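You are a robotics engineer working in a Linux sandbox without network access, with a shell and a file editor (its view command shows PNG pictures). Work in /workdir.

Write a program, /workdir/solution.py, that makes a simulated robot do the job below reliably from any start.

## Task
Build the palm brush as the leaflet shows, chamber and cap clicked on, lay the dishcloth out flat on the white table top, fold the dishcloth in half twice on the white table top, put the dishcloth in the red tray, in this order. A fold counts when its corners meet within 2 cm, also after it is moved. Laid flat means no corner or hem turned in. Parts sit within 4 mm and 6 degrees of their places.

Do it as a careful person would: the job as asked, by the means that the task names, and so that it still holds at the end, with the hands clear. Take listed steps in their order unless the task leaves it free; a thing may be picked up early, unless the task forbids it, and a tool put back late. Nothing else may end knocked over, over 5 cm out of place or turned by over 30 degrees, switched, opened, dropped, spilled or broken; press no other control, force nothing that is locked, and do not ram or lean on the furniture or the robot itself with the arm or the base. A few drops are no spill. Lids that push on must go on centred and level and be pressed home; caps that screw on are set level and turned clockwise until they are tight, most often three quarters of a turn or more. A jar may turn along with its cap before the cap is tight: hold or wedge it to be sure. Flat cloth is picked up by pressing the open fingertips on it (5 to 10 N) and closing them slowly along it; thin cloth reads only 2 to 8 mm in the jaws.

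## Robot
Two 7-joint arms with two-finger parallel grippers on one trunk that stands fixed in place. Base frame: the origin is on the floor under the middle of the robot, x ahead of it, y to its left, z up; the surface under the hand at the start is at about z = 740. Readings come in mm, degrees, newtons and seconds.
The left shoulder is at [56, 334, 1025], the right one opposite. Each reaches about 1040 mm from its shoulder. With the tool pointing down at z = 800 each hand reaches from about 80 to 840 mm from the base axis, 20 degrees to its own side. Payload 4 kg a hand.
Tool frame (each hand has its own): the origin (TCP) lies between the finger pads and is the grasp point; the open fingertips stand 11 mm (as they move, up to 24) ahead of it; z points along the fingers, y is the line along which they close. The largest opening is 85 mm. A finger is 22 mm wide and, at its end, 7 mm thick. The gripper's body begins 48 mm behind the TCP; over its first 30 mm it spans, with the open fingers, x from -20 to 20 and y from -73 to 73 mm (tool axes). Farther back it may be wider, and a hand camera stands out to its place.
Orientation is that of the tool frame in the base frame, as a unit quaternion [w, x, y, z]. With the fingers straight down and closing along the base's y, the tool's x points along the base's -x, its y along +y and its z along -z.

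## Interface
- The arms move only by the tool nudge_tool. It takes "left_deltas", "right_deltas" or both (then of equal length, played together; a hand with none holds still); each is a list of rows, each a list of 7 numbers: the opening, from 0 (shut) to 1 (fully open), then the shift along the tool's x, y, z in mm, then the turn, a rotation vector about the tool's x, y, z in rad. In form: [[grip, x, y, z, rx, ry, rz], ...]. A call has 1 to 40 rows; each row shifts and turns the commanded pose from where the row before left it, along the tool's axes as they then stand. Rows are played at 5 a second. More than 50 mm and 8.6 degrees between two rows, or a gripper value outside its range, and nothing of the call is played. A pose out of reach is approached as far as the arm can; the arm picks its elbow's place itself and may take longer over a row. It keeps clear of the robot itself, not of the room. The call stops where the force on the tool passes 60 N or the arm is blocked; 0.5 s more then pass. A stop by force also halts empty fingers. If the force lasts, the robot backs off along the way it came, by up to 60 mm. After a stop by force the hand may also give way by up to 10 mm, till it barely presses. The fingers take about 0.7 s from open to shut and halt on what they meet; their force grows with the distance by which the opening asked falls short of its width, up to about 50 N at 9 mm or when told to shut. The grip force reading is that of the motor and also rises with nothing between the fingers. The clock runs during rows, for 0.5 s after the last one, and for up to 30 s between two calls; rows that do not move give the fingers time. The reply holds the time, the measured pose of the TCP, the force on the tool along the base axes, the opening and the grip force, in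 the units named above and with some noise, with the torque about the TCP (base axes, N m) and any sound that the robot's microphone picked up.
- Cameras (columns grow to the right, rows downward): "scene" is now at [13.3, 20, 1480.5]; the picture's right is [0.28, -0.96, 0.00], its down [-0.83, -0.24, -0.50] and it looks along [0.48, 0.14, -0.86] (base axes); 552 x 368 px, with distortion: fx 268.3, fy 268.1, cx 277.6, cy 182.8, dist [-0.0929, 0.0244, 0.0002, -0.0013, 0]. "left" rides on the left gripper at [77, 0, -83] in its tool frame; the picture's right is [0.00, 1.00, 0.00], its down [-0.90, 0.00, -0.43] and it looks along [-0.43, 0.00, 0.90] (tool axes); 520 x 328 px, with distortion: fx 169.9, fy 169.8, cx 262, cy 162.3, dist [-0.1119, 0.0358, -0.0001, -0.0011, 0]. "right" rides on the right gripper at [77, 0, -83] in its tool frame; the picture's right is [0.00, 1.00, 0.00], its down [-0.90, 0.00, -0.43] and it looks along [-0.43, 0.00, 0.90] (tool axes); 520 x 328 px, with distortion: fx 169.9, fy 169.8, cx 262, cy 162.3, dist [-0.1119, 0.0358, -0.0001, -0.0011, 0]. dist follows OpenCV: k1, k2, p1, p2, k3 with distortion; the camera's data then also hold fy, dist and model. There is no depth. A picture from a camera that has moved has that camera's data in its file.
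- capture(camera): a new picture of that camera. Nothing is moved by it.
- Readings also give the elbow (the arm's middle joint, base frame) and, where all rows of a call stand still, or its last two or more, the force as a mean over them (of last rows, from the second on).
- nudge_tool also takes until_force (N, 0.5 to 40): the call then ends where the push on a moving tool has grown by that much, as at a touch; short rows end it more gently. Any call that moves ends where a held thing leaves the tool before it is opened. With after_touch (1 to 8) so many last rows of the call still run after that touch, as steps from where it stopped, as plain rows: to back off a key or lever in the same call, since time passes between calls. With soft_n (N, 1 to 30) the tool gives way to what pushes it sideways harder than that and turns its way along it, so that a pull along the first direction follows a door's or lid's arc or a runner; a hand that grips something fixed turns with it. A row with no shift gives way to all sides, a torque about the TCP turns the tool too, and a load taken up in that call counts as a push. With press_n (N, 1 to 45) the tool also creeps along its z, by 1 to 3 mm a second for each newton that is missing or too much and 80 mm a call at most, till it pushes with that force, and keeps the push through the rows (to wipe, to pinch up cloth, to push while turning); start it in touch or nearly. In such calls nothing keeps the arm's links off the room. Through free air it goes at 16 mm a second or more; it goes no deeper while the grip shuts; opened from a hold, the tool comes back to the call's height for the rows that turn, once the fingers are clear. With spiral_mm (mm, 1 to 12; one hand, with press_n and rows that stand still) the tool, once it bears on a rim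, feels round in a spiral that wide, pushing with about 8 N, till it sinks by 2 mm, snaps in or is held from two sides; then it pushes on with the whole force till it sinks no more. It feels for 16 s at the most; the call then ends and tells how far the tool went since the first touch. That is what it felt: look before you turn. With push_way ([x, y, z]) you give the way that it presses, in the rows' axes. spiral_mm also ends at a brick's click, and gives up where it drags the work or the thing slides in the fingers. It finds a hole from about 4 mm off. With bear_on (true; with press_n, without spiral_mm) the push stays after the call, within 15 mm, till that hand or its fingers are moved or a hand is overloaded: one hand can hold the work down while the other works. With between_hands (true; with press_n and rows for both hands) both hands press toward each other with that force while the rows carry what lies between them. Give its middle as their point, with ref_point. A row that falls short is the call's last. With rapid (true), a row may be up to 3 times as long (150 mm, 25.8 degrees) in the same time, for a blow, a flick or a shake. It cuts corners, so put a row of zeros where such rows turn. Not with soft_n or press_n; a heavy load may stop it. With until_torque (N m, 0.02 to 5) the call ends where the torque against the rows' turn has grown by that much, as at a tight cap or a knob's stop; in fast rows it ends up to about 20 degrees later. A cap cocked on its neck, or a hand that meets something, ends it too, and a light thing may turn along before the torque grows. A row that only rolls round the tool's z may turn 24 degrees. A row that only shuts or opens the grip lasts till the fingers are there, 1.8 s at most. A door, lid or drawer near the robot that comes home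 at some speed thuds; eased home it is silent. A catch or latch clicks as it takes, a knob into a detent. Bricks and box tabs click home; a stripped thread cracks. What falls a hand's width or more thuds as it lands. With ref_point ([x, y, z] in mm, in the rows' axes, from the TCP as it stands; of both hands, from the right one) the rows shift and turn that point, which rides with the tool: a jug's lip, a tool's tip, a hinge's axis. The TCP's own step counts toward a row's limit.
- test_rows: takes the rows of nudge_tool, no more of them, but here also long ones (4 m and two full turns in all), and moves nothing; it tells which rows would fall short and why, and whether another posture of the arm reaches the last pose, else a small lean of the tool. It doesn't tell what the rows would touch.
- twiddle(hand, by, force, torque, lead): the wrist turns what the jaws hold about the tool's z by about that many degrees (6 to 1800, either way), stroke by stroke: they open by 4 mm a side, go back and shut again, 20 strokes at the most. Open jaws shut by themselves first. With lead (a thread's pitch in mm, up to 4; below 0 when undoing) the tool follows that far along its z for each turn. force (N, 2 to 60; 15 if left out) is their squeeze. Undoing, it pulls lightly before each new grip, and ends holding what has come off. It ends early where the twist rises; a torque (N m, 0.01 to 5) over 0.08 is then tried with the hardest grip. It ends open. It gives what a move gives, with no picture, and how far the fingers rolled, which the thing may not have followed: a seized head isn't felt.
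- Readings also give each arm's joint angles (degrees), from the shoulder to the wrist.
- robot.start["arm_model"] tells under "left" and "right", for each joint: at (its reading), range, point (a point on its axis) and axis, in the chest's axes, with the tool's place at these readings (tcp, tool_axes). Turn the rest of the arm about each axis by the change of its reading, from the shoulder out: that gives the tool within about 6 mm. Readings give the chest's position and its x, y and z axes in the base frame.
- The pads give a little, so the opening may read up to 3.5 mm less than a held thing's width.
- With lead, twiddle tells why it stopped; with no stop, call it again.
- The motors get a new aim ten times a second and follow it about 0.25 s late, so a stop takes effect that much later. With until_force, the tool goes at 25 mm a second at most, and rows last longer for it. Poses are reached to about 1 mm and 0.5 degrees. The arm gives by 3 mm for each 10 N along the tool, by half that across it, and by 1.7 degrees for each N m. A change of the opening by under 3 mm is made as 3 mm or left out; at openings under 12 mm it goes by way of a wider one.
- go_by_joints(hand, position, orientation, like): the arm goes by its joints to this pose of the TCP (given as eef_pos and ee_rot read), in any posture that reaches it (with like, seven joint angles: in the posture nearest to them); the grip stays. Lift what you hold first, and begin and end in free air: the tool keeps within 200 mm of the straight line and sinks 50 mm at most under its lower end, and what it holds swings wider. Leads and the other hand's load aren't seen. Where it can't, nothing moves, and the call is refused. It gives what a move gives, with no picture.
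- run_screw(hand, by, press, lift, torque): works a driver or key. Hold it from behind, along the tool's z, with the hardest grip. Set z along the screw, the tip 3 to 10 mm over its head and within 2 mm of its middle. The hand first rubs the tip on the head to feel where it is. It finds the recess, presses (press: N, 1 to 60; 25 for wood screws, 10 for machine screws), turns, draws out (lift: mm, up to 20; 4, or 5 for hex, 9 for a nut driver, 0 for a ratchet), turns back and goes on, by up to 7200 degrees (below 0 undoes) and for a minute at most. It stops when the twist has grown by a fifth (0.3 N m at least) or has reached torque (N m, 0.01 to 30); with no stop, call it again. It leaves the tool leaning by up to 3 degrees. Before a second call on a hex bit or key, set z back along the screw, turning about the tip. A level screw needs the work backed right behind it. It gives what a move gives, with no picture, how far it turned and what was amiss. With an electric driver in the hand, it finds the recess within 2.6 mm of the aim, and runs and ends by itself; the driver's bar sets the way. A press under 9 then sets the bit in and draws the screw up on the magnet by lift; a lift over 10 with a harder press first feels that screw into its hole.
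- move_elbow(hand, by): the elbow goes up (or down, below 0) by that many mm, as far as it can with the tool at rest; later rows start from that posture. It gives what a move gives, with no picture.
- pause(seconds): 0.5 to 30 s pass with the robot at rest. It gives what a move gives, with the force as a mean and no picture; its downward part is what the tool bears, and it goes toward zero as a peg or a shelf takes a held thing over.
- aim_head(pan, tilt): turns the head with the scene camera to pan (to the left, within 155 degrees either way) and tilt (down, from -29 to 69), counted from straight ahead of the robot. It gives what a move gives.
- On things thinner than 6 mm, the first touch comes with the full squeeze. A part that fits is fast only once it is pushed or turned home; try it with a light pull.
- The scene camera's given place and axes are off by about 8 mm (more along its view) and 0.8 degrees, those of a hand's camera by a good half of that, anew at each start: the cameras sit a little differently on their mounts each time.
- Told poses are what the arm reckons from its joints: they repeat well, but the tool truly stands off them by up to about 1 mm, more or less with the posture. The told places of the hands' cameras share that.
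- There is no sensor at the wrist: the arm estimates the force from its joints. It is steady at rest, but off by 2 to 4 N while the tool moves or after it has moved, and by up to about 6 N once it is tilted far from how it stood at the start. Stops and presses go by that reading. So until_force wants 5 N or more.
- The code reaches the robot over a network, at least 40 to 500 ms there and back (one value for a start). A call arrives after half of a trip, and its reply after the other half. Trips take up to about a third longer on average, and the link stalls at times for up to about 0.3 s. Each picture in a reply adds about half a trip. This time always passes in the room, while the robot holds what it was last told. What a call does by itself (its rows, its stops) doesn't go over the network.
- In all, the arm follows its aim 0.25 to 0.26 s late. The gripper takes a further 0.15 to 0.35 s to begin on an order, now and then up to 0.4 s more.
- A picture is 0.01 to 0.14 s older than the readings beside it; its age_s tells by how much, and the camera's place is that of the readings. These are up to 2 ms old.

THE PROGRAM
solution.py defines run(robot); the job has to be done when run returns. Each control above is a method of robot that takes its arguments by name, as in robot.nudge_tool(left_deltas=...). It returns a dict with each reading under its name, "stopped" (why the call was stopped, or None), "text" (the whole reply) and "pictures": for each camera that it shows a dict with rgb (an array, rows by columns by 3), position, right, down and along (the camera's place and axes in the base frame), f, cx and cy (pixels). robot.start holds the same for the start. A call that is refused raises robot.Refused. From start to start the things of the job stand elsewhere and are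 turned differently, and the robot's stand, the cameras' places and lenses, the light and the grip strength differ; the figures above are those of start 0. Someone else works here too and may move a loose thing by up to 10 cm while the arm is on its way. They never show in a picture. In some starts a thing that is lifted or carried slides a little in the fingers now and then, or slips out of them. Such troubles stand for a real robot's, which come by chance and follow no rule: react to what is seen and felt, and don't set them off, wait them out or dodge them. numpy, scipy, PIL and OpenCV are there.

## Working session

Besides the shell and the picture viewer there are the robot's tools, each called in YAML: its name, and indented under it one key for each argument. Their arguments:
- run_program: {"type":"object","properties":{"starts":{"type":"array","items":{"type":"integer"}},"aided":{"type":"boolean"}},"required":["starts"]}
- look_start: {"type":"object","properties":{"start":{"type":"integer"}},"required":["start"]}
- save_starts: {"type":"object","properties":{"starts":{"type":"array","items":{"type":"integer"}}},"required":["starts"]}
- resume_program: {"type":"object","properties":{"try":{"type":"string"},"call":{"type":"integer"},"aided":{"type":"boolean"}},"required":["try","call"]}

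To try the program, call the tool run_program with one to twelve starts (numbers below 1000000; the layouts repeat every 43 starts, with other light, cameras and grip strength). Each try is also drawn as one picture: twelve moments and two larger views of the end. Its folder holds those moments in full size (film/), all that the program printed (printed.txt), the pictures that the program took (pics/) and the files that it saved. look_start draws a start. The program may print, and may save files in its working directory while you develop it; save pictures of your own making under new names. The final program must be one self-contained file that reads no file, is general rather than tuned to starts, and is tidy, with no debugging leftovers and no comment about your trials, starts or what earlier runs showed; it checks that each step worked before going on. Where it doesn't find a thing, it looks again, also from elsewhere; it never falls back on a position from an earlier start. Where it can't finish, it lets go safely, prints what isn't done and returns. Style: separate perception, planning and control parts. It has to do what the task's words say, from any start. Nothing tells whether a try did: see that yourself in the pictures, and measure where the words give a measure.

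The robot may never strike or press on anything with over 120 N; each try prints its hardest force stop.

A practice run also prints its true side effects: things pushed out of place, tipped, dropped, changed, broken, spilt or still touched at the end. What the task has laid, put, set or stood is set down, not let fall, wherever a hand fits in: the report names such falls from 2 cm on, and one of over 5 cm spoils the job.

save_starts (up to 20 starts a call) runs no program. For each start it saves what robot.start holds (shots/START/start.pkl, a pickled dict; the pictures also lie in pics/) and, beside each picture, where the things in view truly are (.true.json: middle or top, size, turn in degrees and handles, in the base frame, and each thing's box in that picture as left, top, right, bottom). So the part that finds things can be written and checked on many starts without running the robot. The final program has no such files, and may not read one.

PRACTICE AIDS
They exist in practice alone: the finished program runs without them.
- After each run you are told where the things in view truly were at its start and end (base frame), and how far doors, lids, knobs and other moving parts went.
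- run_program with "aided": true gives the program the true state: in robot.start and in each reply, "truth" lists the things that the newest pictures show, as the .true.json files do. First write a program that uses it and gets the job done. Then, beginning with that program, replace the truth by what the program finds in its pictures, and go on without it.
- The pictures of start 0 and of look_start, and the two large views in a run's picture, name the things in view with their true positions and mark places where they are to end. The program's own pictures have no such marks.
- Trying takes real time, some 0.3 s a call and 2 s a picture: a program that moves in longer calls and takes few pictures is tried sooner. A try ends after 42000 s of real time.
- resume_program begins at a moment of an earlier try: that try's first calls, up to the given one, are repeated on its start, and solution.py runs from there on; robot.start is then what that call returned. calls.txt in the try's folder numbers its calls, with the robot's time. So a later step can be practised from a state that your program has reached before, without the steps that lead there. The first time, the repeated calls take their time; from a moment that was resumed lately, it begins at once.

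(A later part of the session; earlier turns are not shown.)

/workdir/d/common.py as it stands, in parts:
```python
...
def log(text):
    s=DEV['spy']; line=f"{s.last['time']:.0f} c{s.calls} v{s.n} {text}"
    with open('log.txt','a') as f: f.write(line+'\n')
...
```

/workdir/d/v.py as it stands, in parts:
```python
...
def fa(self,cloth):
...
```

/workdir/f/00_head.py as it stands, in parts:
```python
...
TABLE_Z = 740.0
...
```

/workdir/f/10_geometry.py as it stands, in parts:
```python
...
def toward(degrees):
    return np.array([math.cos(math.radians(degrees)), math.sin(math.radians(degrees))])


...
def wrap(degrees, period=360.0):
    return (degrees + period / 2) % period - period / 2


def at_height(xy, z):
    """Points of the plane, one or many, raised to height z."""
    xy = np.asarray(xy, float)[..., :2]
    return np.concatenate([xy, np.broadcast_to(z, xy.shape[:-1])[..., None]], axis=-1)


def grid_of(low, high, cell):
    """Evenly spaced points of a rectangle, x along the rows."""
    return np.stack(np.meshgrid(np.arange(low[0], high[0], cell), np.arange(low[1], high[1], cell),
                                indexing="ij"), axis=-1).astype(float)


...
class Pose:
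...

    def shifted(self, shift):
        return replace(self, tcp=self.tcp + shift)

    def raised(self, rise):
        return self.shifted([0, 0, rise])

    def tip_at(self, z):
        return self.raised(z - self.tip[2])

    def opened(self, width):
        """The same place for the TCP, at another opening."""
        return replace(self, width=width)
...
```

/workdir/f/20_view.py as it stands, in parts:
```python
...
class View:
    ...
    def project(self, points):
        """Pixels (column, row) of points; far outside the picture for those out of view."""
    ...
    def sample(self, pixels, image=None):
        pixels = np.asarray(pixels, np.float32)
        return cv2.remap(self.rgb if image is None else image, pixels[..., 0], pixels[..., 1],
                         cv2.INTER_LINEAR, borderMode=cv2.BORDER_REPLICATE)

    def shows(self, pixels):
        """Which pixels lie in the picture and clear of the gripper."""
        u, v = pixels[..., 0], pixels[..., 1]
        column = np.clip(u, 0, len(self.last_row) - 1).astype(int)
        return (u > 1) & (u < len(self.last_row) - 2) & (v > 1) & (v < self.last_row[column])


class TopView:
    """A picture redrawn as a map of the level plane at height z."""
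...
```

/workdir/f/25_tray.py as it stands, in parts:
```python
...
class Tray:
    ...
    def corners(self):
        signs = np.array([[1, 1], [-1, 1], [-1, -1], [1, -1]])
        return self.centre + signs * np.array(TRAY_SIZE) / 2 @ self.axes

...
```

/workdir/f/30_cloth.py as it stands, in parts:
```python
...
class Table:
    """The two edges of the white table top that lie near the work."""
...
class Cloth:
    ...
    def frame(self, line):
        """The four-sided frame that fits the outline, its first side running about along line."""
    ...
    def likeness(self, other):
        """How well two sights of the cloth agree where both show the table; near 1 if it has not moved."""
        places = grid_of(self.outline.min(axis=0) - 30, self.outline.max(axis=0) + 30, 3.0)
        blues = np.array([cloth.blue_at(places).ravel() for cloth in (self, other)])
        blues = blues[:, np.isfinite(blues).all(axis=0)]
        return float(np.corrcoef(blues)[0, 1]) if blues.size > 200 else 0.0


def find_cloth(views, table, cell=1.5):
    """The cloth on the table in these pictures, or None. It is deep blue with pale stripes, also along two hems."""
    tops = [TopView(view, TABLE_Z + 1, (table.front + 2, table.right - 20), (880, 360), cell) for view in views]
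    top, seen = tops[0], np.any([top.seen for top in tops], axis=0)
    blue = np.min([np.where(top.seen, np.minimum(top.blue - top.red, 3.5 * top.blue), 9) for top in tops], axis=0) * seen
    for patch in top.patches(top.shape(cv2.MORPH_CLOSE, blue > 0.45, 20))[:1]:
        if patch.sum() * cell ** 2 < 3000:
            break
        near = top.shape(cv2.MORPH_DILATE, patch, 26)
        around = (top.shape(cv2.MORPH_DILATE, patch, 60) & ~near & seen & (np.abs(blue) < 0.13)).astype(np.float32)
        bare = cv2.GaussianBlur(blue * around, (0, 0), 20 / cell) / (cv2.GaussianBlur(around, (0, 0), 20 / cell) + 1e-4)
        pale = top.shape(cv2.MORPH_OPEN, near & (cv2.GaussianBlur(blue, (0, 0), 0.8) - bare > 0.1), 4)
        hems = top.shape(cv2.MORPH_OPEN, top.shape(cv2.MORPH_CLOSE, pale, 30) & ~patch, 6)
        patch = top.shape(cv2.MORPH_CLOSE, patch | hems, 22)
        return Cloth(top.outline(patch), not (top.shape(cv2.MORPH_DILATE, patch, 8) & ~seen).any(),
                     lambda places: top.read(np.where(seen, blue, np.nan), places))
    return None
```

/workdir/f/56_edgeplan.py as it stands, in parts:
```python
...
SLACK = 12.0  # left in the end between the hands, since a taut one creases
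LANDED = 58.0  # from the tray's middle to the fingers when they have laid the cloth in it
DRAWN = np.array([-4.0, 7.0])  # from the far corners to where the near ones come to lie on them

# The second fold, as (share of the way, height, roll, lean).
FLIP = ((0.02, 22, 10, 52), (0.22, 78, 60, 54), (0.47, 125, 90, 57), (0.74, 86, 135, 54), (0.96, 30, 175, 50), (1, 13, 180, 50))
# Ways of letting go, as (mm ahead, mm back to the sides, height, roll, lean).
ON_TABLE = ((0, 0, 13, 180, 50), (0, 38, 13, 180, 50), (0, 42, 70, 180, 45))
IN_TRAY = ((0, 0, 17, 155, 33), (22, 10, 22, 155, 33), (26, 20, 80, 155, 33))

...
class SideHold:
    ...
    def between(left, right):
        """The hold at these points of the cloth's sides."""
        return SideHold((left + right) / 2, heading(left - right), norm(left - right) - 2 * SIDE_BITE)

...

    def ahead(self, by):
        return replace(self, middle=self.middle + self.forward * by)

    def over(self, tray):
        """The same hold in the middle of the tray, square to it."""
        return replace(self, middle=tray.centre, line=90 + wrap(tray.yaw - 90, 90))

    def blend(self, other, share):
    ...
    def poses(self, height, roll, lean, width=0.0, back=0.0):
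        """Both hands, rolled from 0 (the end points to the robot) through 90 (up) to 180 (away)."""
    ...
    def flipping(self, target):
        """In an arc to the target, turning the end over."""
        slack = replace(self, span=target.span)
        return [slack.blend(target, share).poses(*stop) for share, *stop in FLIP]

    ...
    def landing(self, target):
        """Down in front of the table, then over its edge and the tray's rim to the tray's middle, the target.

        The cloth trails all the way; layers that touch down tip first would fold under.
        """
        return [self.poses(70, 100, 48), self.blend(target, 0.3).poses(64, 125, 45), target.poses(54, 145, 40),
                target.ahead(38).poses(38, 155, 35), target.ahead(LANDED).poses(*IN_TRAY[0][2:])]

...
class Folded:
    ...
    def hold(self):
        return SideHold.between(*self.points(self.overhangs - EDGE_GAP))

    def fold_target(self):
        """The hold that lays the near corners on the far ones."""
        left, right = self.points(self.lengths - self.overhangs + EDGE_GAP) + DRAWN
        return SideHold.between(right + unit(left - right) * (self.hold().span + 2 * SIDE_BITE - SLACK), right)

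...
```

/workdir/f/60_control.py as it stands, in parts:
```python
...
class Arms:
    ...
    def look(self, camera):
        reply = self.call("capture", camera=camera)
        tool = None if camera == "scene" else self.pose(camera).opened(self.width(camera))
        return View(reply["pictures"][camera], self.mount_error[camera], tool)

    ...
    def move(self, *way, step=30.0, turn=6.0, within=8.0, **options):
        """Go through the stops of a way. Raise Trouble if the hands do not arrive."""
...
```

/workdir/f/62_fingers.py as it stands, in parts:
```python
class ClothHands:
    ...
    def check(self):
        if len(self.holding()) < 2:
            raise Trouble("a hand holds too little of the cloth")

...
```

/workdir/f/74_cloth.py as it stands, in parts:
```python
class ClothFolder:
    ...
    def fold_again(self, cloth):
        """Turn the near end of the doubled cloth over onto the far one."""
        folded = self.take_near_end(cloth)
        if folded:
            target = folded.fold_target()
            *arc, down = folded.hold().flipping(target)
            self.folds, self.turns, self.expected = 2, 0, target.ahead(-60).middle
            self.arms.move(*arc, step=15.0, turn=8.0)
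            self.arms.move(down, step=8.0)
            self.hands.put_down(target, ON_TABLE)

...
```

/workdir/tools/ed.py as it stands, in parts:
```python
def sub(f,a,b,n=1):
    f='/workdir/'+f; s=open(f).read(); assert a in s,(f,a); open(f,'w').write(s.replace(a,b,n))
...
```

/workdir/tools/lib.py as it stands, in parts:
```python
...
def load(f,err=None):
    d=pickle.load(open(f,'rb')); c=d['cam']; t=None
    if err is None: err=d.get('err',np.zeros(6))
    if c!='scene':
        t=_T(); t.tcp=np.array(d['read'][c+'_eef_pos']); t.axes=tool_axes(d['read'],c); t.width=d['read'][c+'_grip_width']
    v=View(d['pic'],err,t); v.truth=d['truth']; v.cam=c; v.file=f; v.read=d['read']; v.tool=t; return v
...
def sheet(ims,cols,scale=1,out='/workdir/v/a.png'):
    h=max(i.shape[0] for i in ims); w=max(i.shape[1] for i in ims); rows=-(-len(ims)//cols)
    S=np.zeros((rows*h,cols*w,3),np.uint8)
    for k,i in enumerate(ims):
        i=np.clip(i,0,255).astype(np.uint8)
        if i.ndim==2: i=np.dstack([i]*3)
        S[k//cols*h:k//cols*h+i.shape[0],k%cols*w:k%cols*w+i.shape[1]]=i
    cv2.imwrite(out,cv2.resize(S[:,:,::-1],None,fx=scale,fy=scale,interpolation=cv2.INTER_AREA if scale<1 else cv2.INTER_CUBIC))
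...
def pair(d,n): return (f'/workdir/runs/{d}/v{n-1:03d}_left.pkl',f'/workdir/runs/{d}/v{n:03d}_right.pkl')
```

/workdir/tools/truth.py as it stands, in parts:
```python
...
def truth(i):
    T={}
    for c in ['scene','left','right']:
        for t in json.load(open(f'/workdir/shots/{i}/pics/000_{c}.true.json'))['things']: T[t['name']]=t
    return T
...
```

```bash
cd /workdir && cat f/70_job.py f/50_reach.py; cat runs/132_start87/log.txt | cut -c1-220 | tail -60; ls runs/132_start87 | head -100 | tr '\n' ' '
```

```text
# ======================================================================================
# The job
# ======================================================================================

def report(text):
    print(text)


def persist(what, step, tries, recover):
    """Do a step, recovering and starting it anew when it goes wrong."""
    for _ in range(tries):
        try:
            return step()
        except Trouble as trouble:
            report(f"{what}: {trouble}")
        with suppress(Trouble):
            recover()
    raise Trouble(f"could not {what}")


class Lookout:
    """Takes the pictures that tell where things are."""

    def __init__(self, arms):
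        self.arms = arms
        self.last = None  # the latest overview and the count of calls when it was taken
        arms.park()
        arms.call("aim_head", pan=0, tilt=56)

    def overview(self):
        """The whole table from the head, with both hands out of the way."""
        if self.last is None or self.last[1] != self.arms.calls:
            self.arms.park()
            self.last = self.arms.look("scene"), self.arms.calls
        return self.last[0]

    def from_high(self, hand, place):
        """A picture straight down at a place, from above the leaflets' tops."""
        yaw = heading(place - SHOULDER[hand][:2]) + SIDE[hand] * 170
        self.arms.fly({hand: camera_above(hand, place, 1020, yaw, FULL_OPEN)})
        return self.arms.look(hand)

    def search(self, find, what):
        """Find something from the head or, failing that, with each hand from high above."""
        found = find(self.overview())
        for hand in HANDS:
            for place in ([620, SIDE[hand] * 120], [400, SIDE[hand] * 250]):
                if found is None:
                    found = find(self.from_high(hand, np.array(place, float)))
                    self.arms.park()
        if found is None:
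            raise Trouble(f"the {what} is not to be seen")
        return found

    def locate(self, part, base, avoid=()):
        """The rough place of a part. A second look tells a far one from its drawing on a leaflet."""
        avoid = list(avoid)
        for _ in range(4):
            place = self.search(lambda view: find_part(view, part, base=base, avoid=avoid), part.name)
            if place[0] < LEAFLET_FOOT + 40:
                return place
            view = self.from_high(nearer_hand(place), place - [40, 0])
            if find_part(view, part, (place - 14, place + 14), base) is not None:
                return place
            avoid.append(place)
        raise Trouble(f"the {part.name} is not to be seen")

    def calibrate(self, hand):
        """Learn how the hand's camera sits on its mount from four pictures of the tray."""
        rough, views = self.search(find_tray, "tray"), []
        for turn, z in ((45, 990), (135, 900), (225, 900), (315, 990)):
            yaw = heading(rough.centre - SHOULDER[hand][:2]) + SIDE[hand] * turn
            self.arms.fly({hand: camera_above(hand, rough.centre - toward(yaw) * 45, z, yaw, FULL_OPEN)})
            views.append(self.arms.look(hand))
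        tray, error, misfit = fit_tray(views, rough, calibrate=True)
        if misfit > 1.2:
            raise Trouble("the pictures of the tray do not agree")
        self.arms.mount_error[hand] = error
        view = self.overview()
        rough = find_tray(view)
        if rough is not None and norm(tray.centre - rough.centre) < 30:
            self.arms.mount_error["scene"][:3] += at_height(tray.centre - rough.centre, 0.0) @ view.told_axes
            self.last = None
# ======================================================================================
# Planning
# ======================================================================================

def within_reach(hand, pose):
    distance = norm(pose.wrist - SHOULDER[hand])
    return WRIST_RANGE[0] <= distance <= WRIST_RANGE[1]


def reaching(hand, pose, along=None):
    """The pose, leant about the fingertips as little as reach demands.

    It leans either way along the given line, or else along the line to the hand's shoulder.
    """
    along = unit(SHOULDER[hand][:2] - pose.tcp[:2]) if along is None else along
    tip = pose.tip
    for angle in sorted(range(-60, 61), key=abs):
        leant = Pose.at_tip(tip, pose.yaw, pose.lean + along * angle, pose.width)
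        if within_reach(hand, leant) and norm(leant.lean) < 70:
            return leant
    raise Trouble(f"the {hand} hand cannot reach there")


def tip_edge(pitch):
    """The shift that puts the lowest ends of pitched fingertips where their middles were."""
    return at_height(-unit(pitch) * min(6.0, 1.5 * norm(pitch)), 0.2 * norm(pitch))


def usable_yaws(hand, place, step=15):
    """The yaws that the hand's wrist can take at a place."""
    bearing = heading(np.asarray(place)[:2] - SHOULDER[hand][:2])
    return [bearing + SIDE[hand] * turn for turn in range(15, 321, step)]


def nearer_hand(place):
    return min(HANDS, key=lambda hand: norm(place[:2] - SHOULDER[hand][:2]))


def parked(hand):
    """Out to the side, where the hand hides nothing from the head's camera."""
    return Pose.at_tip([390, SIDE[hand] * 600, 1030], SIDE[hand] * 150, width=FULL_OPEN)


def camera_above(hand, place, tip_z, yaw, width):
    """The pose that holds the hand's camera straight above a place."""
    pose = Pose.at_tip(at_height(place + toward(yaw) * CAMERA_ON_TOOL[0], tip_z), yaw, width=width)
    for _ in range(3):
        pose = reaching(hand, Pose.at_tip(pose.tip, yaw, width=width))
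        pose = pose.shifted(at_height(place - (pose.tcp + pose.axes @ CAMERA_ON_TOOL)[:2], 0.0))
    return reaching(hand, pose)


def hand_spheres(pose):
    """Spheres that cover the hand: their centres and radii."""
    half, tip = pose.width / 2, finger_reach(pose.width)
    spheres = [[*CAMERA_ON_TOOL + [0, 0, -12], 32], [0, 0, -100, 42], [0, 0, -160, 46], [0, 0, -60, 24]]
    for side in (-1, 1):
        spheres += [[x, side * (half + 4), tip - 5, 5] for x in (-6, 6)]
        spheres += [[0, side * (half + 5), tip - 22, 11], [0, side * (half + 15), tip - 45, 14],
                    [0, side * (48 + 0.26 * half), -52, 16]]
    spheres = np.array(spheres, float)
    return pose.tcp + spheres[:, :3] @ pose.axes.T, spheres[:, 3]


def gap_between(poses):
    """The least distance between the two hands."""
    (here, radii), (there, others) = map(hand_spheres, poses.values())
    return float((np.linalg.norm(here[:, None] - there, axis=-1) - radii[:, None] - others).min())


class Obstacles:
    """Upright columns (x, y, top), and the leaflets, which lean back behind whatever is farthest."""

    def __init__(self, columns, target):
        columns = np.asarray(columns, float).reshape(-1, 3)
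        self.columns = columns[np.linalg.norm(columns[:, :2] - target, axis=1) < 330]
        self.leaflet_foot = max(LEAFLET_FOOT, target[0] + 45)

    def clearance(self, pose):
        """The least distance from the hand to an obstacle, 40 mm at most."""
        centres, radii = hand_spheres(pose)
        behind = self.leaflet_foot + LEAFLET_SLOPE * (centres[:, 2] - TABLE_Z) - centres[:, 0]
        gaps = behind / math.hypot(1, LEAFLET_SLOPE)
        if len(self.columns):
            offsets = centres[:, None] - self.columns
            offsets[..., 2] = np.maximum(offsets[..., 2], 0)
            gaps = np.minimum(gaps, np.linalg.norm(offsets, axis=-1).min(axis=1))
        return min(40.0, float((gaps - radii).min()))


def plan_view(hand, place, tip_z, yaw, width, obstacles):
    """A clear pose for looking straight down at a place, with about this yaw if possible."""
    poses = [camera_above(hand, place, tip_z, other, width) for other in [yaw, *usable_yaws(hand, place, 30)]]
    poses = [pose for pose in poses if 5 < wrist_turn(hand, pose.tcp, pose.yaw) < 330]
    return max(poses, key=lambda pose: min(obstacles.clearance(pose), 15)
               - 0.02 * abs(pose.yaw - yaw) - 0.4 * norm(pose.lean))
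450 c4 v3 SEEN 0.99 top 8 sides [295,294,294,294] z [3,6,1,6] | a0.98 [295,290,291,293] [1,1,6,3] square
450 c4 v3   diag seen 6 true 10
450 c4 v3    draw c3 d51 [6 5] c1 d51 [-6 -5] True
462 c11 v5 SEEN 1.0 top 7 sides [296,296,295,297] z [3,6,2,7] | a0.99 [297,292,292,293] [1,1,7,2] fold_once
481 c18 v7   held w2.4 f48 w2.4 f48 like 0.98
504 c25 v7   by joints m r [-40,29,-45,110,26,52,72]>[-27,24,-26,110,14,49,84]
504 c27 v9 SEEN 0.51 top 10 gaps [0,-1,6] [2,3,-1] | a0.50 [146,300,145,300] [1,7,1,0] fold_again
504 c27 v9   slide [[1, -95], [0, -76]] over [-29. -43.]
520 c34 v11 SEEN 0.5 top 10 gaps [0,-2,7] [3,2,-2] | a0.50 [146,300,145,298] [1,7,2,1] fold_again
520 c34 v11   slide [[-60, 0], [-61, 0]] over [-39. -42.]
535 c41 v13 SEEN 0.51 top 9 gaps [-1,-2,7] [4,3,-7] | a0.46 [144,280,145,276] [0,6,1,0] fold_again
538 c42 v13   by joints m r [-49,22,-34,115,17,48,96]>[-40,20,-22,115,10,47,102]
556 c52 v16   faces w2.4 f29 w2.4 f48 like 0.96 over [18. 20.] pulled [-6.  5.]
556 c53 v17   at grip c0 (0,0,0) c3 (0,0,0) c1-tip (-3,-17,12) c2-tip (-7,-20,16) c1-c0 (-291,13,14) top 19
558 c55 v18   at 0.02 c0 (1,0,0) c3 (1,1,0) c1-tip (-3,-16,13) c2-tip (-7,-18,17) c1-c0 (-282,8,33) top 38
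561 c57 v19   at 0.22 c0 (4,1,0) c3 (4,2,0) c1-tip (-3,-15,14) c2-tip (-3,-18,19) c1-c0 (-230,14,92) top 98
564 c59 v20   at 0.47 c0 (6,1,0) c3 (6,2,-1) c1-tip (-1,-15,16) c2-tip (0,-18,19) c1-c0 (-158,10,140) top 144
567 c61 v21   at 0.74 c0 (6,1,0) c3 (6,2,-1) c1-tip (3,-15,15) c2-tip (3,-19,17) c1-c0 (-78,7,100) top 103
569 c63 v22   at 0.96 c0 (7,1,0) c3 (7,2,-1) c1-tip (6,-16,14) c2-tip (4,-20,17) c1-c0 (-15,3,43) top 47
571 c65 v23   at 1 c0 (10,2,0) c3 (10,3,1) c1-tip (6,-16,14) c2-tip (4,-21,16) c1-c0 (-6,1,27) top 31
575 c68 v24   at open c0 (9,2,0) c3 (10,3,-2) c1-tip (4,-19,14) c2-tip (2,-25,13) c1-c0 (-7,4,33) top 34
577 c70 v25   at out c0 (9,2,0) c3 (10,2,-5) c1-tip (11,6,-11) c2-tip (12,1,-18) c1-c0 (-2,-6,10) top 21
580 c72 v26   at up c0 (9,2,0) c3 (10,2,-5) c1-tip (10,8,-68) c2-tip (11,3,-75) c1-c0 (-2,-6,10) top 21
598 c76 v26   by joints g l [7,73,-88,69,-121,-52,-23]>[-42,17,-3,87,1,76,69]
605 c78 v26   by joints m l [44,58,-25,44,21,82,29]>[45,58,-20,44,17,81,31]
605 c80 v28 SEEN 0.27 top 21 SPREAD 12 c0(0,0,z1) c3(0,-2,z3) c2(-1,-11,z4) c1(-2,-6,z11) | a0.25 [159,153,151,138] [2,14,3,4] turn
625 c87 v30 SEEN 0.26 top 20 SPREAD 14 c0(0,0,z1) c3(-2,1,z3) c2(-12,3,z4) c1(-6,5,z13) | a0.25 [150,152,142,163] [13,2,6,4] turn
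645 c94 v32 SEEN 0.27 top 17 SPREAD 15 c0(0,0,z1) c3(0,2,z3) c2(2,13,z4) c1(5,7,z13) | a0.26 [146,147,158,156] [3,6,2,13] put_in_tray
645 c94 v32   slide [[-120, 0], [-111, 0]] over [-102.  -89.]
660 c101 v34 SEEN 0.27 top 17 SPREAD 21 c0(0,0,z-8) c3(-2,3,z-1) c2(-1,14,z1) c1(2,9,z11) | a0.22 [143,124,156,134] [1,5,0,0] put_in_tray
663 c102 v34   by joints m l [52,45,-22,71,16,67,16]>[57,43,-11,71,8,66,21]
676 c110 v37   faces w4.0 f36 w3.6 f30 like 0.86 over [22. 20.] pulled [1. 1.]
688 c114 v39   tray n2 err [ 2. -0.] 0
697 c117 v41   landed S19 0(60,60,38) 3(56,66,41) 2(54,75,48) 1(53,75,46) w4.0 2.8
722 c124 v41   by joints g l [-56,79,-106,108,-133,-65,-6]>[-42,17,-4,87,1,76,68]
726 c127 v43 SEEN 0.28 top 23 SPREAD 23 c1(0,0,z5) c2(1,-2,z8) c3(1,-16,z8) c0(-1,-21,z14) | a0.25 [158,147,147,147] [13,1,1,3] neaten
735 c131 v45 SEEN 0.28 top 23 SPREAD 23 c1(0,0,z5) c2(1,-2,z8) c3(1,-16,z8) c0(-1,-21,z14) | a0.25 [158,147,151,148] [13,1,4,3] None
calls.txt film film.png log.txt pics printed.txt solution.py v001_left.pkl v002_left.pkl v003_right.pkl v004_left.pkl v005_right.pkl v006_left.pkl v007_right.pkl v008_left.pkl v009_right.pkl v010_left.pkl v011_right.pkl v012_left.pkl v013_right.pkl v014_left.pkl v015_right.pkl v016_right.pkl v017_right.pkl v018_right.pkl v019_right.pkl v020_right.pkl v021_right.pkl v022_right.pkl v023_right.pkl v024_right.pkl v025_right.pkl v026_right.pkl v027_left.pkl v028_right.pkl v029_left.pkl v030_right.pkl v031_left.pkl v032_right.pkl v033_left.pkl v034_right.pkl v035_left.pkl v036_right.pkl v037_right.pkl v038_left.pkl v039_right.pkl v040_left.pkl v041_right.pkl v042_left.pkl v043_right.pkl v044_left.pkl v045_right.pkl 
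```

```bash
cd /workdir && cat > tools/cl1.py <<'E'
import sys; sys.path.insert(0,'/workdir/tools')
from lib import *
ims=[]
for d,pre,ns in (('131_start86',5,(11,12,13,14)),('132_start87',13,(19,20,21,22))):
    p=pair(d,pre); vs=[load(f) for f in p]; c=np.array(vs[1].truth['dishcloth']['own_corners'])
    far=c[np.argsort(-c[:,0])[:2]].mean(0)[:2]
    g=grid_of(far-[110,50],far+[40,170],0.8)[::-1,::-1]
    ims.append(vs[1].sample(vs[1].project(at_height(g,743.))))
    for n in ns[1:]:
        v=load(f'/workdir/runs/{d}/v{n:03d}_right.pkl'); px=v.project(at_height(g,743.))
        ims.append(v.sample(px)*(0.4+0.6*v.shows(px))[...,None]); print(d,n,v.position, (np.array(v.truth['dishcloth']['own_corners'])-c).round()[[0,3]].tolist())
sheet(ims,4)
E
python tools/cl1.py; grep -n "at " runs/131_start86/log.txt | cut -c1-140
```

```text
131_start86 12 [ 385.64 -428.64  862.86] [[-1.0, 0.0, 0.0], [0.0, 0.0, 0.0]]
131_start86 13 [ 407.33 -419.1   843.7 ] [[0.0, 0.0, 0.0], [0.0, 0.0, 0.0]]
131_start86 14 [ 449.58 -390.38  832.12] [[0.0, 0.0, 0.0], [1.0, 0.0, 0.0]]
132_start87 20 [ 375.07 -503.44  855.19] [[0.0, 6.0, 0.0], [0.0, 7.0, -1.0]]
132_start87 21 [ 396.33 -492.39  840.24] [[0.0, 6.0, 0.0], [0.0, 7.0, -1.0]]
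132_start87 22 [ 435.13 -461.03  829.74] [[1.0, 6.0, 0.0], [1.0, 7.0, -1.0]]
6:412 c21 v9   at grip c0 (0,0,0) c3 (0,0,0) c1-tip (-4,-18,13) c2-tip (-3,-21,17) c1-c0 (-295,11,15) top 22
7:414 c23 v10   at 0.02 c0 (0,0,0) c3 (0,0,0) c1-tip (-5,-17,14) c2-tip (-3,-20,17) c1-c0 (-288,12,34) top 38
8:416 c25 v11   at 0.22 c0 (0,0,0) c3 (0,0,0) c1-tip (-4,-15,16) c2-tip (-1,-20,17) c1-c0 (-229,16,94) top 96
9:418 c27 v12   at 0.47 c0 (0,0,0) c3 (0,0,0) c1-tip (0,-14,17) c2-tip (1,-21,16) c1-c0 (-151,15,146) top 147
10:420 c29 v13   at 0.74 c0 (1,0,0) c3 (0,0,0) c1-tip (4,-15,17) c2-tip (1,-21,16) c1-c0 (-68,11,103) top 104
11:422 c31 v14   at 0.96 c0 (1,0,0) c3 (1,0,0) c1-tip (7,-16,14) c2-tip (0,-21,17) c1-c0 (1,6,43) top 47
12:423 c33 v15   at 1 c0 (2,0,0) c3 (1,0,0) c1-tip (7,-16,14) c2-tip (0,-21,17) c1-c0 (11,6,25) top 29
13:425 c36 v16   at open c0 (2,-4,0) c3 (1,-4,2) c1-tip (2,-19,11) c2-tip (-3,-23,12) c1-c0 (8,9,32) top 34
14:427 c38 v17   at out c0 (2,-4,0) c3 (2,-5,-4) c1-tip (8,2,-19) c2-tip (6,-1,-19) c1-c0 (12,-1,3) top 20
15:429 c40 v18   at up c0 (2,-4,0) c3 (2,-5,-4) c1-tip (9,4,-74) c2-tip (7,1,-74) c1-c0 (12,-1,3) top 20
```

View /workdir/v/a.png

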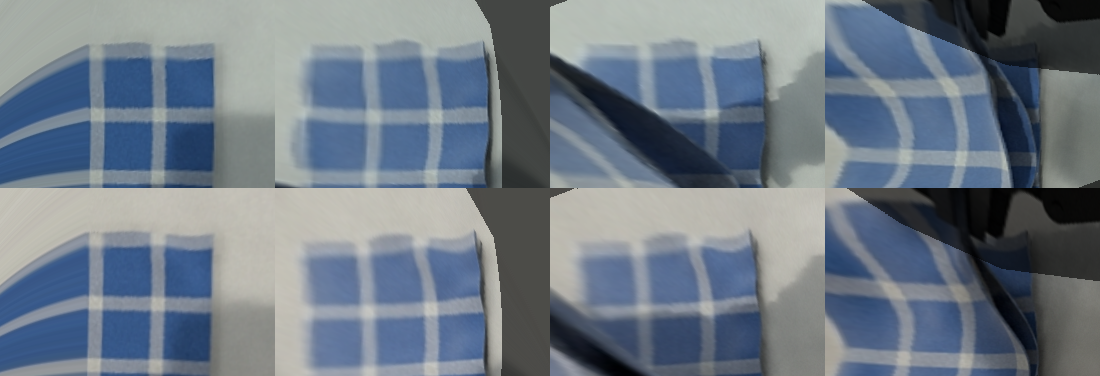

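```bash
cd /workdir && cat > tools/cl2.py <<'E'
import sys; sys.path.insert(0,'/workdir/tools')
from lib import *
def blueness(top): return np.minimum(top.blue-top.red,3.5*top.blue)
def shift(cloth,view,place,z,half=32,R=18):
    top=TopView(view,TABLE_Z+z,place-half-R,place+half+R,1.0)
    before=np.nan_to_num(cloth.blue_at(top.places[R:-R,R:-R]))
    s=cv2.matchTemplate(blueness(top),before,cv2.TM_CCOEFF_NORMED)
    return np.array(np.unravel_index(s.argmax(),s.shape))-R,round(float(s.max()),2)
for d,pre,ns in (('131_start86',5,(10,11,12,13)),('132_start87',13,(18,19,20,21))):
    p=pair(d,pre); vs=[load(f) for f in p]; c=np.array(vs[1].truth['dishcloth']['own_corners'])
    tb=vs[1].truth['white table top']['top']
    cloth=find_cloth(vs,Table(tb[0]-400.5,tb[1]-695)); far=cloth.frame(90).corners[0]
    print(d,far,c[[0,3]].tolist())
    for n in ns[1:]:
        v=load(f'/workdir/runs/{d}/v{n:03d}_right.pkl')
        print(' ',n,(np.array(v.truth['dishcloth']['own_corners'])-c).round()[[0,3],:2].tolist(),[shift(cloth,v,far+[-22,18],z) for z in (3,5,7)])
E
python tools/cl2.py
```

```text
131_start86 [ 538.49 -327.24] [[535.0, -325.0, 741.0], [536.0, -326.0, 747.0]]
  11 [[-1.0, 0.0], [0.0, 0.0]] [(array([-15,  18]), 0.3), (array([-14,  18]), 0.32), (array([-16,  18]), 0.35)]
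  12 [[-1.0, 0.0], [0.0, 0.0]] [(array([-1,  1]), 0.98), (array([-3, -1]), 0.98), (array([-5, -3]), 0.98)]
  13 [[0.0, 0.0], [0.0, 0.0]] [(array([-1,  0]), 0.97), (array([-3, -2]), 0.97), (array([-5, -4]), 0.97)]
132_start87 [ 536.43 -408.99] [[536.0, -408.0, 741.0], [535.0, -410.0, 748.0]]
  19 [[-2.0, 6.0], [-2.0, 7.0]] [(array([-18,  18]), 0.25), (array([-18,  18]), 0.27), (array([-18,  18]), 0.29)]
  20 [[0.0, 6.0], [0.0, 7.0]] [(array([-2,  5]), 0.96), (array([-5,  3]), 0.95), (array([-7,  1]), 0.95)]
  21 [[0.0, 6.0], [0.0, 7.0]] [(array([-2,  5]), 0.95), (array([-4,  3]), 0.95), (array([-6,  0]), 0.94)]
```

```bash
cd /workdir && tools/pk 129 | grep -v "^  turn.*xxx" | awk '/start/{print;n=0;next}{n++; if(n==1||/landed/||/neaten/||/None/)print}' | head -60
```

```text
129_start81
  turn    S9 H5 t25 3(-5,-1,2) 2(-3,2,3) 1(-5,1,8)
129_start82
  turn    S14 H14 t26 3(-5,2,2) 2(6,-6,3) 1(2,-4,6)
  landed  S12 H12 t38 3(-10,6,-1) 2(0,2,-1) 1(-2,6,1)
  neaten  S14 H14 t22 3(-1,-2,-2) 2(11,-8,-3) 1(11,-6,-5)
  None    S14 H14 t21 3(0,-2,-2) 2(11,-8,-3) 1(11,-6,-5)
129_start83
  turn    S14 H6 t23 3(0,2,6) 2(3,-1,6) 1(5,-1,13)
  landed  S8 H8 t47 3(-1,2,0) 2(-2,4,-1) 1(5,0,1)
  neaten  S21 H15 t32 3(3,-1,-2) 2(4,0,-9) 1(15,-3,-14)
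  None    S15 H13 t31 3(1,-1,-1) 2(0,1,-4) 1(12,-5,-7)
129_start84
  turn    S15 H13 t25 3(-5,1,1) 2(5,-7,8) 1(0,-5,8)
  landed  S10 H10 t42 3(-8,6,-2) 2(-1,4,0) 1(-6,7,-2)
  neaten  S11 H11 t24 3(-3,3,-1) 2(7,-1,-4) 1(3,2,-4)
  None    S11 H11 t24 3(-4,2,-2) 2(6,-2,-5) 1(2,1,-5)
129_start85
  turn    S12 H11 t23 3(-3,0,5) 2(6,-6,7) 1(2,-7,9)
  landed  S9 H8 t48 3(-8,1,-4) 2(-1,2,-2) 1(-4,3,-3)
  neaten  S13 H13 t24 3(2,-2,-1) 2(12,-5,-3) 1(9,-4,-4)
  None    S14 H13 t24 3(2,-3,-1) 2(12,-6,-3) 1(10,-6,-4)
129_start86
  turn    S18 H18 t22 3(-8,1,5) 2(9,-4,5) 1(3,-5,7)
  landed  S25 H22 t45 3(-11,4,-5) 2(10,-3,6) 1(1,4,2)
  neaten  S24 H24 t25 3(-4,2,-5) 2(20,1,-9) 1(13,4,-9)
  None    S24 H23 t24 3(-4,2,-3) 2(19,-1,-7) 1(13,3,-7)
129_start87
  turn    S16 H11 t24 3(-4,1,6) 2(-4,10,9) 1(-3,-1,16)
  landed  S19 H17 t54 3(-6,6,2) 2(-10,14,8) 1(-4,8,4)
  neaten  S16 H15 t43 3(-5,6,-4) 2(-4,14,-6) 1(3,9,-8)
  None    S14 H13 t42 3(-7,3,-4) 2(-7,11,-5) 1(0,6,-7)
129_start88
  turn    S9 H7 t24 3(-3,2,1) 2(3,6,2) 1(-3,5,7)
  landed  S15 H13 t37 3(-6,6,1) 2(-1,7,6) 1(-5,12,8)
  neaten  S15 H15 t24 3(-1,4,-1) 2(8,10,-3) 1(4,14,-5)
  None    S13 H12 t24 3(-2,3,0) 2(7,8,-2) 1(2,12,-4)
129_start89
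  turn    S9 H9 t22 3(-2,3,3) 2(6,-1,6) 1(3,-1,8)
  landed  S7 H7 t46 3(-6,3,0) 2(0,2,0) 1(-4,4,0)
  neaten  S15 H14 t21 3(2,-3,0) 2(12,-8,-2) 1(10,-8,-4)
  None    S15 H15 t21 3(3,-2,0) 2(13,-7,-2) 1(11,-7,-4)
129_start90
  turn    S18 H18 t23 3(-7,2,3) 2(10,-3,4) 1(3,0,6)
  landed  S17 H16 t39 3(-11,6,-2) 2(4,2,4) 1(-5,8,3)
  neaten  S20 H19 t24 3(-4,3,-1) 2(15,-1,-3) 1(8,4,-5)
  None    S19 H18 t24 3(-4,1,-2) 2(14,-3,-4) 1(8,2,-5)
```

```bash
cd /workdir && sed -n '/c29[01] /,$p' runs/129_start81/log.txt | cut -c1-170 | head -50
```

```text
575 c291 v68 SEEN 0.27 top 24 SPREAD 10 c0(0,0,z1) c3(0,5,z3) c2(-4,3,z4) c1(-3,6,z9) | a0.24 [145,155,130,152] [2,2,2,3] spread
575 c291 v68    take c1 d128 deep c0 d146 shal way 1
596 c297 v68 dishcloth: a hand holds too little of the cloth
603 c302 v70 SEEN 0.26 top 16 SPREAD 12 c0(0,0,z1) c3(1,4,z3) c2(-3,2,z4) c1(0,8,z10) | a0.24 [140,154,143,148] [3,2,9,3] spread
603 c302 v70    draw c1 d189 [25 50] c3 d133 [ 32 -93] True
617 c309 v72 SEEN 0.27 top 14 SPREAD 13 c0(0,0,z1) c3(2,5,z3) c2(-1,2,z4) c1(1,9,z10) | a0.24 [149,153,140,146] [1,9,4,3] spread
617 c309 v72    take c1 d138 deep c3 d146 shal way 1
645 c317 v72 dishcloth: a hand holds too little of the cloth
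652 c322 v74 SEEN 0.26 top 19 SPREAD 13 c0(0,0,z1) c3(1,4,z3) c2(-2,1,z4) c1(3,7,z11) | a0.24 [141,153,136,148] [9,4,4,3] spread
652 c322 v74    take c1 d131 deep c1 d142 shal way 1
672 c328 v74 dishcloth: a hand holds too little of the cloth
679 c333 v76 SEEN 0.25 top 21 SPREAD 12 c0(0,0,z1) c3(2,3,z3) c2(-1,1,z4) c1(2,8,z10) | a0.24 [142,152,142,146] [8,2,7,4] spread
679 c333 v76    draw c1 d190 [25 14] c1 d131 [  25 -127] True
693 c340 v78 SEEN 0.27 top 15 SPREAD 12 c0(0,0,z1) c3(2,3,z3) c2(-1,1,z4) c1(2,8,z10) | a0.24 [151,153,142,147] [6,5,5,3] spread
693 c340 v78    take c1 d138 deep c3 d145 shal way 1
715 c346 v78 dishcloth: a hand holds too little of the cloth
721 c351 v80 SEEN 0.26 top 22 SPREAD 12 c0(0,0,z1) c3(2,3,z3) c2(-1,1,z4) c1(1,8,z10) | a0.24 [144,151,135,145] [11,1,4,3] spread
721 c351 v80    take c1 d142 deep c3 d129 shal way -1
730 c352 v80   ! ['left hand out of reach, approached as far as the arm can: row 34 (row 34: the arm would meet the other arm; short by 21.0 mm and 0.0 degrees)']
730 c352 v80 dishcloth: a move ended early (out of reach)
735 c354 v80   ! ['left hand out of reach, approached as far as the arm can: row 3 (row 3: the arm would meet the other arm; short by 8.0 mm and 0.0 degrees)']
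735 c354 v80 let go of the dishcloth: a move ended early (out of reach)
736 c355 v80   ! ['left hand out of reach, approached as far as the arm can: row 2 (row 2: the arm would meet the other arm; short by 9.0 mm and 0.0 degrees)']
739 c357 v80   ! ['left hand out of reach, approached as far as the arm can: row 3 (row 3: the arm would meet the other arm; short by 8.0 mm and 0.0 degrees)']
739 c357 v80 let go of the dishcloth: a move ended early (out of reach)
753 c362 v80   by joints m l [20,66,-75,58,62,90,15]>[43,48,-2,60,1,72,46]
753 c364 v82 SEEN 0.26 top 22 SPREAD 12 c0(0,0,z1) c3(2,3,z3) c2(-1,1,z4) c1(1,8,z10) | a0.24 [143,153,140,145] [11,1,8,3] spread
753 c364 v82    take c1 d129 deep c2 d5 shal way 1
753 c364 v82    take c1 d142 deep c3 d129 shal way -1
783 c371 v82   held w2.4 f49 w3.5 f49 like 0.00
812 c380 v82   by joints m l [30,65,-63,47,54,89,19]>[44,54,-9,48,8,78,38]
812 c382 v84 SEEN 0.25 top 44 SPREAD 83 c2(0,0,z1) c0(-4,24,z2) c3(1,13,z4) c1(39,72,z12) | a0.25 [139,117,143,149] [5,4,6,8] spread
812 c382 v84    draw c1 d133 [-26 142] c2 d134 [ 16 -10] False
812 c382 v84    draw c1 d84 [ 38 100] c2 d134 [ 16 -10] False
812 c382 v84    draw c1 d41 [-59 109] c3 d16 [-25 -55] True
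826 c389 v86 SEEN 0.26 top 39 SPREAD 68 c2(0,0,z1) c0(-1,15,z2) c3(0,7,z3) c1(31,59,z13) | a0.24 [147,153,157,135] [7,4,14,4] spread
826 c389 v86    draw c1 d141 [25 21] c2 d122 [  77 -127] False
826 c389 v86    draw c1 d141 [25 21] c3 d9 [ 184 -165] True
842 c396 v88 SEEN 0.27 top 32 SPREAD 75 c2(0,0,z1) c0(-28,20,z3) c3(-20,17,z4) c1(-43,60,z15) | a0.25 [139,140,143,169] [3,2,0,11] spread
842 c396 v88    take c1 d90 deep c2 d7 deep way 1
842 c396 v88    take c1 d151 deep c0 d12 deep way 1
872 c403 v88   held w2.0 f47 w4.0 f48 like 0.00
896 c413 v90 SEEN 0.27 top 42 sides [142,179,73,55] z [1,5,1,1] | a0.25 [164,103,117,142] [6,1,6,1] spread
896 c413 v90    draw c0 d20 [25 76] c2 d12 [ 62 -26] True
909 c420 v92 SEEN 0.35 top 45 sides [214,249,76,78] z [1,4,1,1] | a0.34 [190,114,207,151] [4,2,6,4] spread
909 c420 v92    draw c0 d22 [25 -1] c2 d9 [30 -3] True
920 c427 v94 SEEN 0.35 top 45 sides [212,249,77,79] z [1,3,1,1] | a0.34 [194,112,216,153] [5,0,11,6] spread
920 c427 v94 stopped
```

```bash
cd /workdir && cat > tools/rl.py <<'E'
import sys,glob,pickle,numpy as np
np.set_printoptions(precision=0,suppress=True,linewidth=200)
for r in sys.argv[1:]:
  for d in sorted(glob.glob(f'/workdir/runs/{r}*')):
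    L=[l.split() for l in open(d+'/log.txt')]
    def D(n): return pickle.load(open(glob.glob(f"{d}/v{n:03d}_*.pkl")[0],'rb'))
    for i,p in enumerate(L):
        if p[3]=='landed':
            q=[x for x in L[i:] if x[3]=='SEEN']; fa=[x for x in L[:i] if x[3]=='faces'][-1]
            if not q: break
            A,B=D(int(p[2][1:])),D(int(q[0][2][1:])); t=B['truth']['red tray']; a=np.radians((t['yaw']+45)%90-45); T=np.array([[np.cos(a),np.sin(a)],[-np.sin(a),np.cos(a)]])
            f=lambda v:'(%d,%d)'%tuple(np.round(T@(np.array(v[:2])-t['centre'][:2])))
            o=''
            for X in (A,B):
                c=X['truth']['dishcloth']; o+=' | mid'+f(c['centre'])+' '+''.join(f(c['own_corners'][k]) for k in (0,3,2,1))
            print(d[-2:],'yaw%.0f'%np.degrees(a),'L'+f(A['read']['left_eef_pos']),'R'+f(A['read']['right_eef_pos']),' '.join(fa[-5:-3]),o)
E
python tools/rl.py 129 132
```

```text
82 yaw2 L(54,60) R(55,-60) 16.] pulled  | mid(-8,7) (56,56)(46,62)(56,58)(54,62) | mid(-4,2) (65,66)(64,64)(76,57)(76,59)
83 yaw-16 L(59,60) R(57,-63) 24.] pulled  | mid(12,-4) (67,50)(65,52)(64,54)(72,52) | mid(13,-2) (73,61)(76,61)(77,63)(88,63)
84 yaw-11 L(54,59) R(55,-57) 22.] pulled  | mid(-2,2) (57,57)(48,61)(55,61)(50,63) | mid(-2,5) (63,76)(59,79)(70,77)(65,79)
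85 yaw4 L(55,63) R(58,-67) 25.] pulled  | mid(-2,-4) (52,61)(45,63)(52,64)(49,65) | mid(0,-6) (64,68)(66,66)(76,62)(73,63)
86 yaw-5 L(57,59) R(56,-62) 24.] pulled  | mid(-3,3) (52,62)(41,65)(62,60)(52,66) | mid(7,15) (61,88)(56,89)(80,90)(73,93)
87 yaw-2 L(57,71) R(58,-73) [25. 23.]  | mid(1,21) (72,57)(66,62)(62,70)(68,64) | mid(1,21) (77,66)(72,72)(72,80)(79,75)
88 yaw-7 L(54,63) R(56,-66) [23. 23.]  | mid(-2,0) (60,54)(53,59)(58,61)(53,65) | mid(4,11) (67,74)(65,78)(73,85)(69,88)
89 yaw7 L(55,64) R(56,-69) 16.] pulled  | mid(-3,-2) (59,56)(54,60)(60,58)(56,61) | mid(2,-7) (72,60)(73,56)(83,50)(81,51)
90 yaw-3 L(53,61) R(57,-61) 23.] pulled  | mid(-5,3) (56,56)(45,61)(60,58)(51,64) | mid(-6,4) (60,69)(56,72)(75,69)(68,74)
87 yaw-2 L(53,71) R(54,-74) [22. 20.]  | mid(-6,9) (59,60)(55,66)(52,75)(51,75) | mid(0,16) (68,75)(70,81)(70,94)(69,96)
```

```bash
cd /workdir && cat > /tmp/e.py <<'E'
import sys; sys.path.insert(0,'/workdir/tools')
from ed import *
sub('f/30_cloth.py','''        return float(np.corrcoef(blues)[0, 1]) if blues.size > 200 else 0.0
''','''        return float(np.corrcoef(blues)[0, 1]) if blues.size > 200 else 0.0

    def shift_at(self, place, view):
        """How far the pattern around a place has moved by the time of a later picture; zero if it is not found."""
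        reach = 18
        top = TopView(view, TABLE_Z + 3, place - 32 - reach, place + 32 + reach, 1.0)
        before = np.nan_to_num(self.blue_at(top.places[reach:-reach, reach:-reach]))
        matches = cv2.matchTemplate(blueness(top), before, cv2.TM_CCOEFF_NORMED)
        return (np.array(np.unravel_index(matches.argmax(), matches.shape)) - reach) * (matches.max() > 0.8)


def blueness(top):
    return np.minimum(top.blue - top.red, 3.5 * top.blue)
''')
sub('f/30_cloth.py','np.where(top.seen, np.minimum(top.blue - top.red, 3.5 * top.blue), 9)','np.where(top.seen, blueness(top), 9)')
sub('f/56_edgeplan.py','DRAWN = np.array([-4.0, 7.0])','DRAWN = np.array([-6.0, 9.0])')
sub('f/56_edgeplan.py','(0.96, 30, 175, 50), (1, 13, 180, 50))','(0.96, 32, 175, 50), (1, 16, 180, 50))')
sub('f/56_edgeplan.py','ON_TABLE = ((0, 0, 13, 180, 50), (0, 38, 13, 180, 50), (0, 42, 70, 180, 45))','ON_TABLE = ((0, 0, 16, 180, 50), (0, 38, 16, 180, 50), (0, 42, 70, 180, 45))')
sub('f/56_edgeplan.py','IN_TRAY = ((0, 0, 17, 155, 33), (22, 10, 22, 155, 33), (26, 20, 80, 155, 33))','IN_TRAY = ((0, 0, 28, 160, 45), (26, 4, 33, 160, 45), (30, 16, 85, 160, 45))')
sub('f/56_edgeplan.py','''target.poses(54, 145, 40),
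                target.ahead(38).poses(38, 155, 35), target''','''target.poses(56, 145, 45),
                target.ahead(38).poses(43, 155, 45), target''')
sub('f/56_edgeplan.py','''    def ahead(self, by):
        return replace(self, middle=self.middle + self.forward * by)

    def over(self, tray):
        """The same hold in the middle of the tray, square to it."""
        return replace(self, middle=tray.centre, line=90 + wrap(tray.yaw - 90, 90))
''','''    def shifted(self, shift):
        return replace(self, middle=self.middle + shift)

    def ahead(self, by):
        return self.shifted(self.forward * by)

    def over(self, tray):
        """The same hold in the tray, square to it, with a little more room on the side of the cloth's corners."""
        line = 90 + wrap(tray.yaw - 90, 90)
        return replace(self, middle=tray.centre - toward(line) * 7, line=line)
''')
sub('f/56_edgeplan.py','LANDED = 58.0','LANDED = 54.0')
between('f/74_cloth.py','''            target = folded.fold_target()
''','''            self.arms.move(*arc, step=15.0''','''            hold, target = folded.hold(), folded.fold_target()
            self.folds, self.turns, self.expected = 2, 0, target.ahead(-60).middle
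            self.arms.move(*hold.flipping(target)[:3], step=15.0, turn=8.0)
            self.hands.check()
            target = target.shifted(cloth.shift_at(folded.far[1] + [-22, 18], self.arms.look("right")))
            *arc, down = hold.flipping(target)[3:]
''')
E
cat tools/ed.py; python /tmp/e.py; sed -n '/def fold_again/,/def turn/p' f/74_cloth.py; for s in 82 89 90; do grep -E "SEEN.*fold_again|slide" runs/129_start$s/log.txt | cut -c1-150 | head -8; done
```

```text
def sub(f,a,b,n=1):
    f='/workdir/'+f; s=open(f).read(); assert a in s,(f,a); open(f,'w').write(s.replace(a,b,n))
def between(f,a,b,new):
    """replace from the start of a up to (not including) b"""
    f='/workdir/'+f; s=open(f).read(); i=s.index(a); j=s.index(b,i+1) if b else len(s); open(f,'w').write(s[:i]+new+s[j:])
    def fold_again(self, cloth):
        """Turn the near end of the doubled cloth over onto the far one."""
        folded = self.take_near_end(cloth)
        if folded:
            hold, target = folded.hold(), folded.fold_target()
            self.folds, self.turns, self.expected = 2, 0, target.ahead(-60).middle
            self.arms.move(*hold.flipping(target)[:3], step=15.0, turn=8.0)
            self.hands.check()
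            target = target.shifted(cloth.shift_at(folded.far[1] + [-22, 18], self.arms.look("right")))
            *arc, down = hold.flipping(target)[3:]
            self.arms.move(*arc, step=15.0, turn=8.0)
            self.arms.move(down, step=8.0)
            self.hands.put_down(target, ON_TABLE)

    def turn(self, cloth):
338 c200 v46 SEEN 0.52 top 9 gaps [-4,-2,5] [5,4,-2] | a0.49 [143,303,144,298] [1,7,0,0] fold_again
338 c200 v46   slide [[1, -73], [0, -52]] over [-63. -76.]
352 c207 v48 SEEN 0.52 top 8 gaps [-5,-2,5] [6,3,-2] | a0.50 [144,302,147,299] [1,8,2,1] fold_again
352 c207 v48   slide [[-99, 0], [-97, 0]] over [-75. -72.]
365 c214 v50 SEEN 0.52 top 7 gaps [-5,-2,5] [6,2,-2] | a0.46 [143,275,146,287] [0,8,0,0] fold_again
365 c214 v50   slide [[0, 0], [-12, 0]] over [26. 10.]
376 c221 v52 SEEN 0.52 top 8 gaps [-5,-2,5] [7,1,-3] | a0.45 [144,268,148,276] [1,8,1,2] fold_again
459 c258 v61   slide [[-116, 0], [-111, 0]] over [-93. -86.]
534 c240 v55 SEEN 0.51 top 11 gaps [-2,-5,1] [4,2,-1] | a0.50 [144,299,147,299] [2,6,2,3] fold_again
534 c240 v55   slide [[1, -59], [0, -39]] over [-50. -60.]
550 c247 v57 SEEN 0.52 top 10 gaps [-2,-3,1] [4,1,-1] | a0.50 [144,301,146,298] [2,6,2,2] fold_again
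550 c247 v57   slide [[-90, 0], [-82, 0]] over [-68. -57.]
568 c254 v59 SEEN 0.52 top 9 gaps [-3,-3,2] [4,1,-1] | a0.48 [144,283,147,291] [1,7,0,0] fold_again
568 c254 v59   slide [[1, -36], [0, -16]] over [17.  5.]
582 c261 v61 SEEN 0.52 top 9 gaps [-3,-3,2] [4,1,-1] | a0.49 [146,300,147,289] [2,8,0,1] fold_again
582 c261 v61   slide [[-23, 0], [-18, 0]] over [0. 7.]
356 c202 v47 SEEN 0.52 top 11 gaps [-7,-2,5] [8,3,-2] | a0.50 [145,303,145,303] [2,9,1,3] fold_again
356 c202 v47   slide [[1, -30], [0, -7]] over [-30. -40.]
367 c209 v49 SEEN 0.51 top 10 gaps [-8,-1,5] [8,2,-2] | a0.50 [147,304,147,300] [2,9,3,2] fold_again
367 c209 v49   slide [[-67, 0], [-63, 0]] over [-43. -39.]
380 c216 v51 SEEN 0.52 top 9 gaps [-8,-2,5] [9,3,-2] | a0.48 [147,278,148,293] [2,8,0,1] fold_again
380 c216 v51   slide [[2, -34], [0, -4]] over [25.  6.]
390 c223 v53 SEEN 0.51 top 9 gaps [-8,-2,5] [9,1,-2] | a0.49 [146,296,146,288] [2,8,1,1] fold_again
390 c223 v53   slide [[-17, 0], [-14, 0]] over [ 6. 11.]
```

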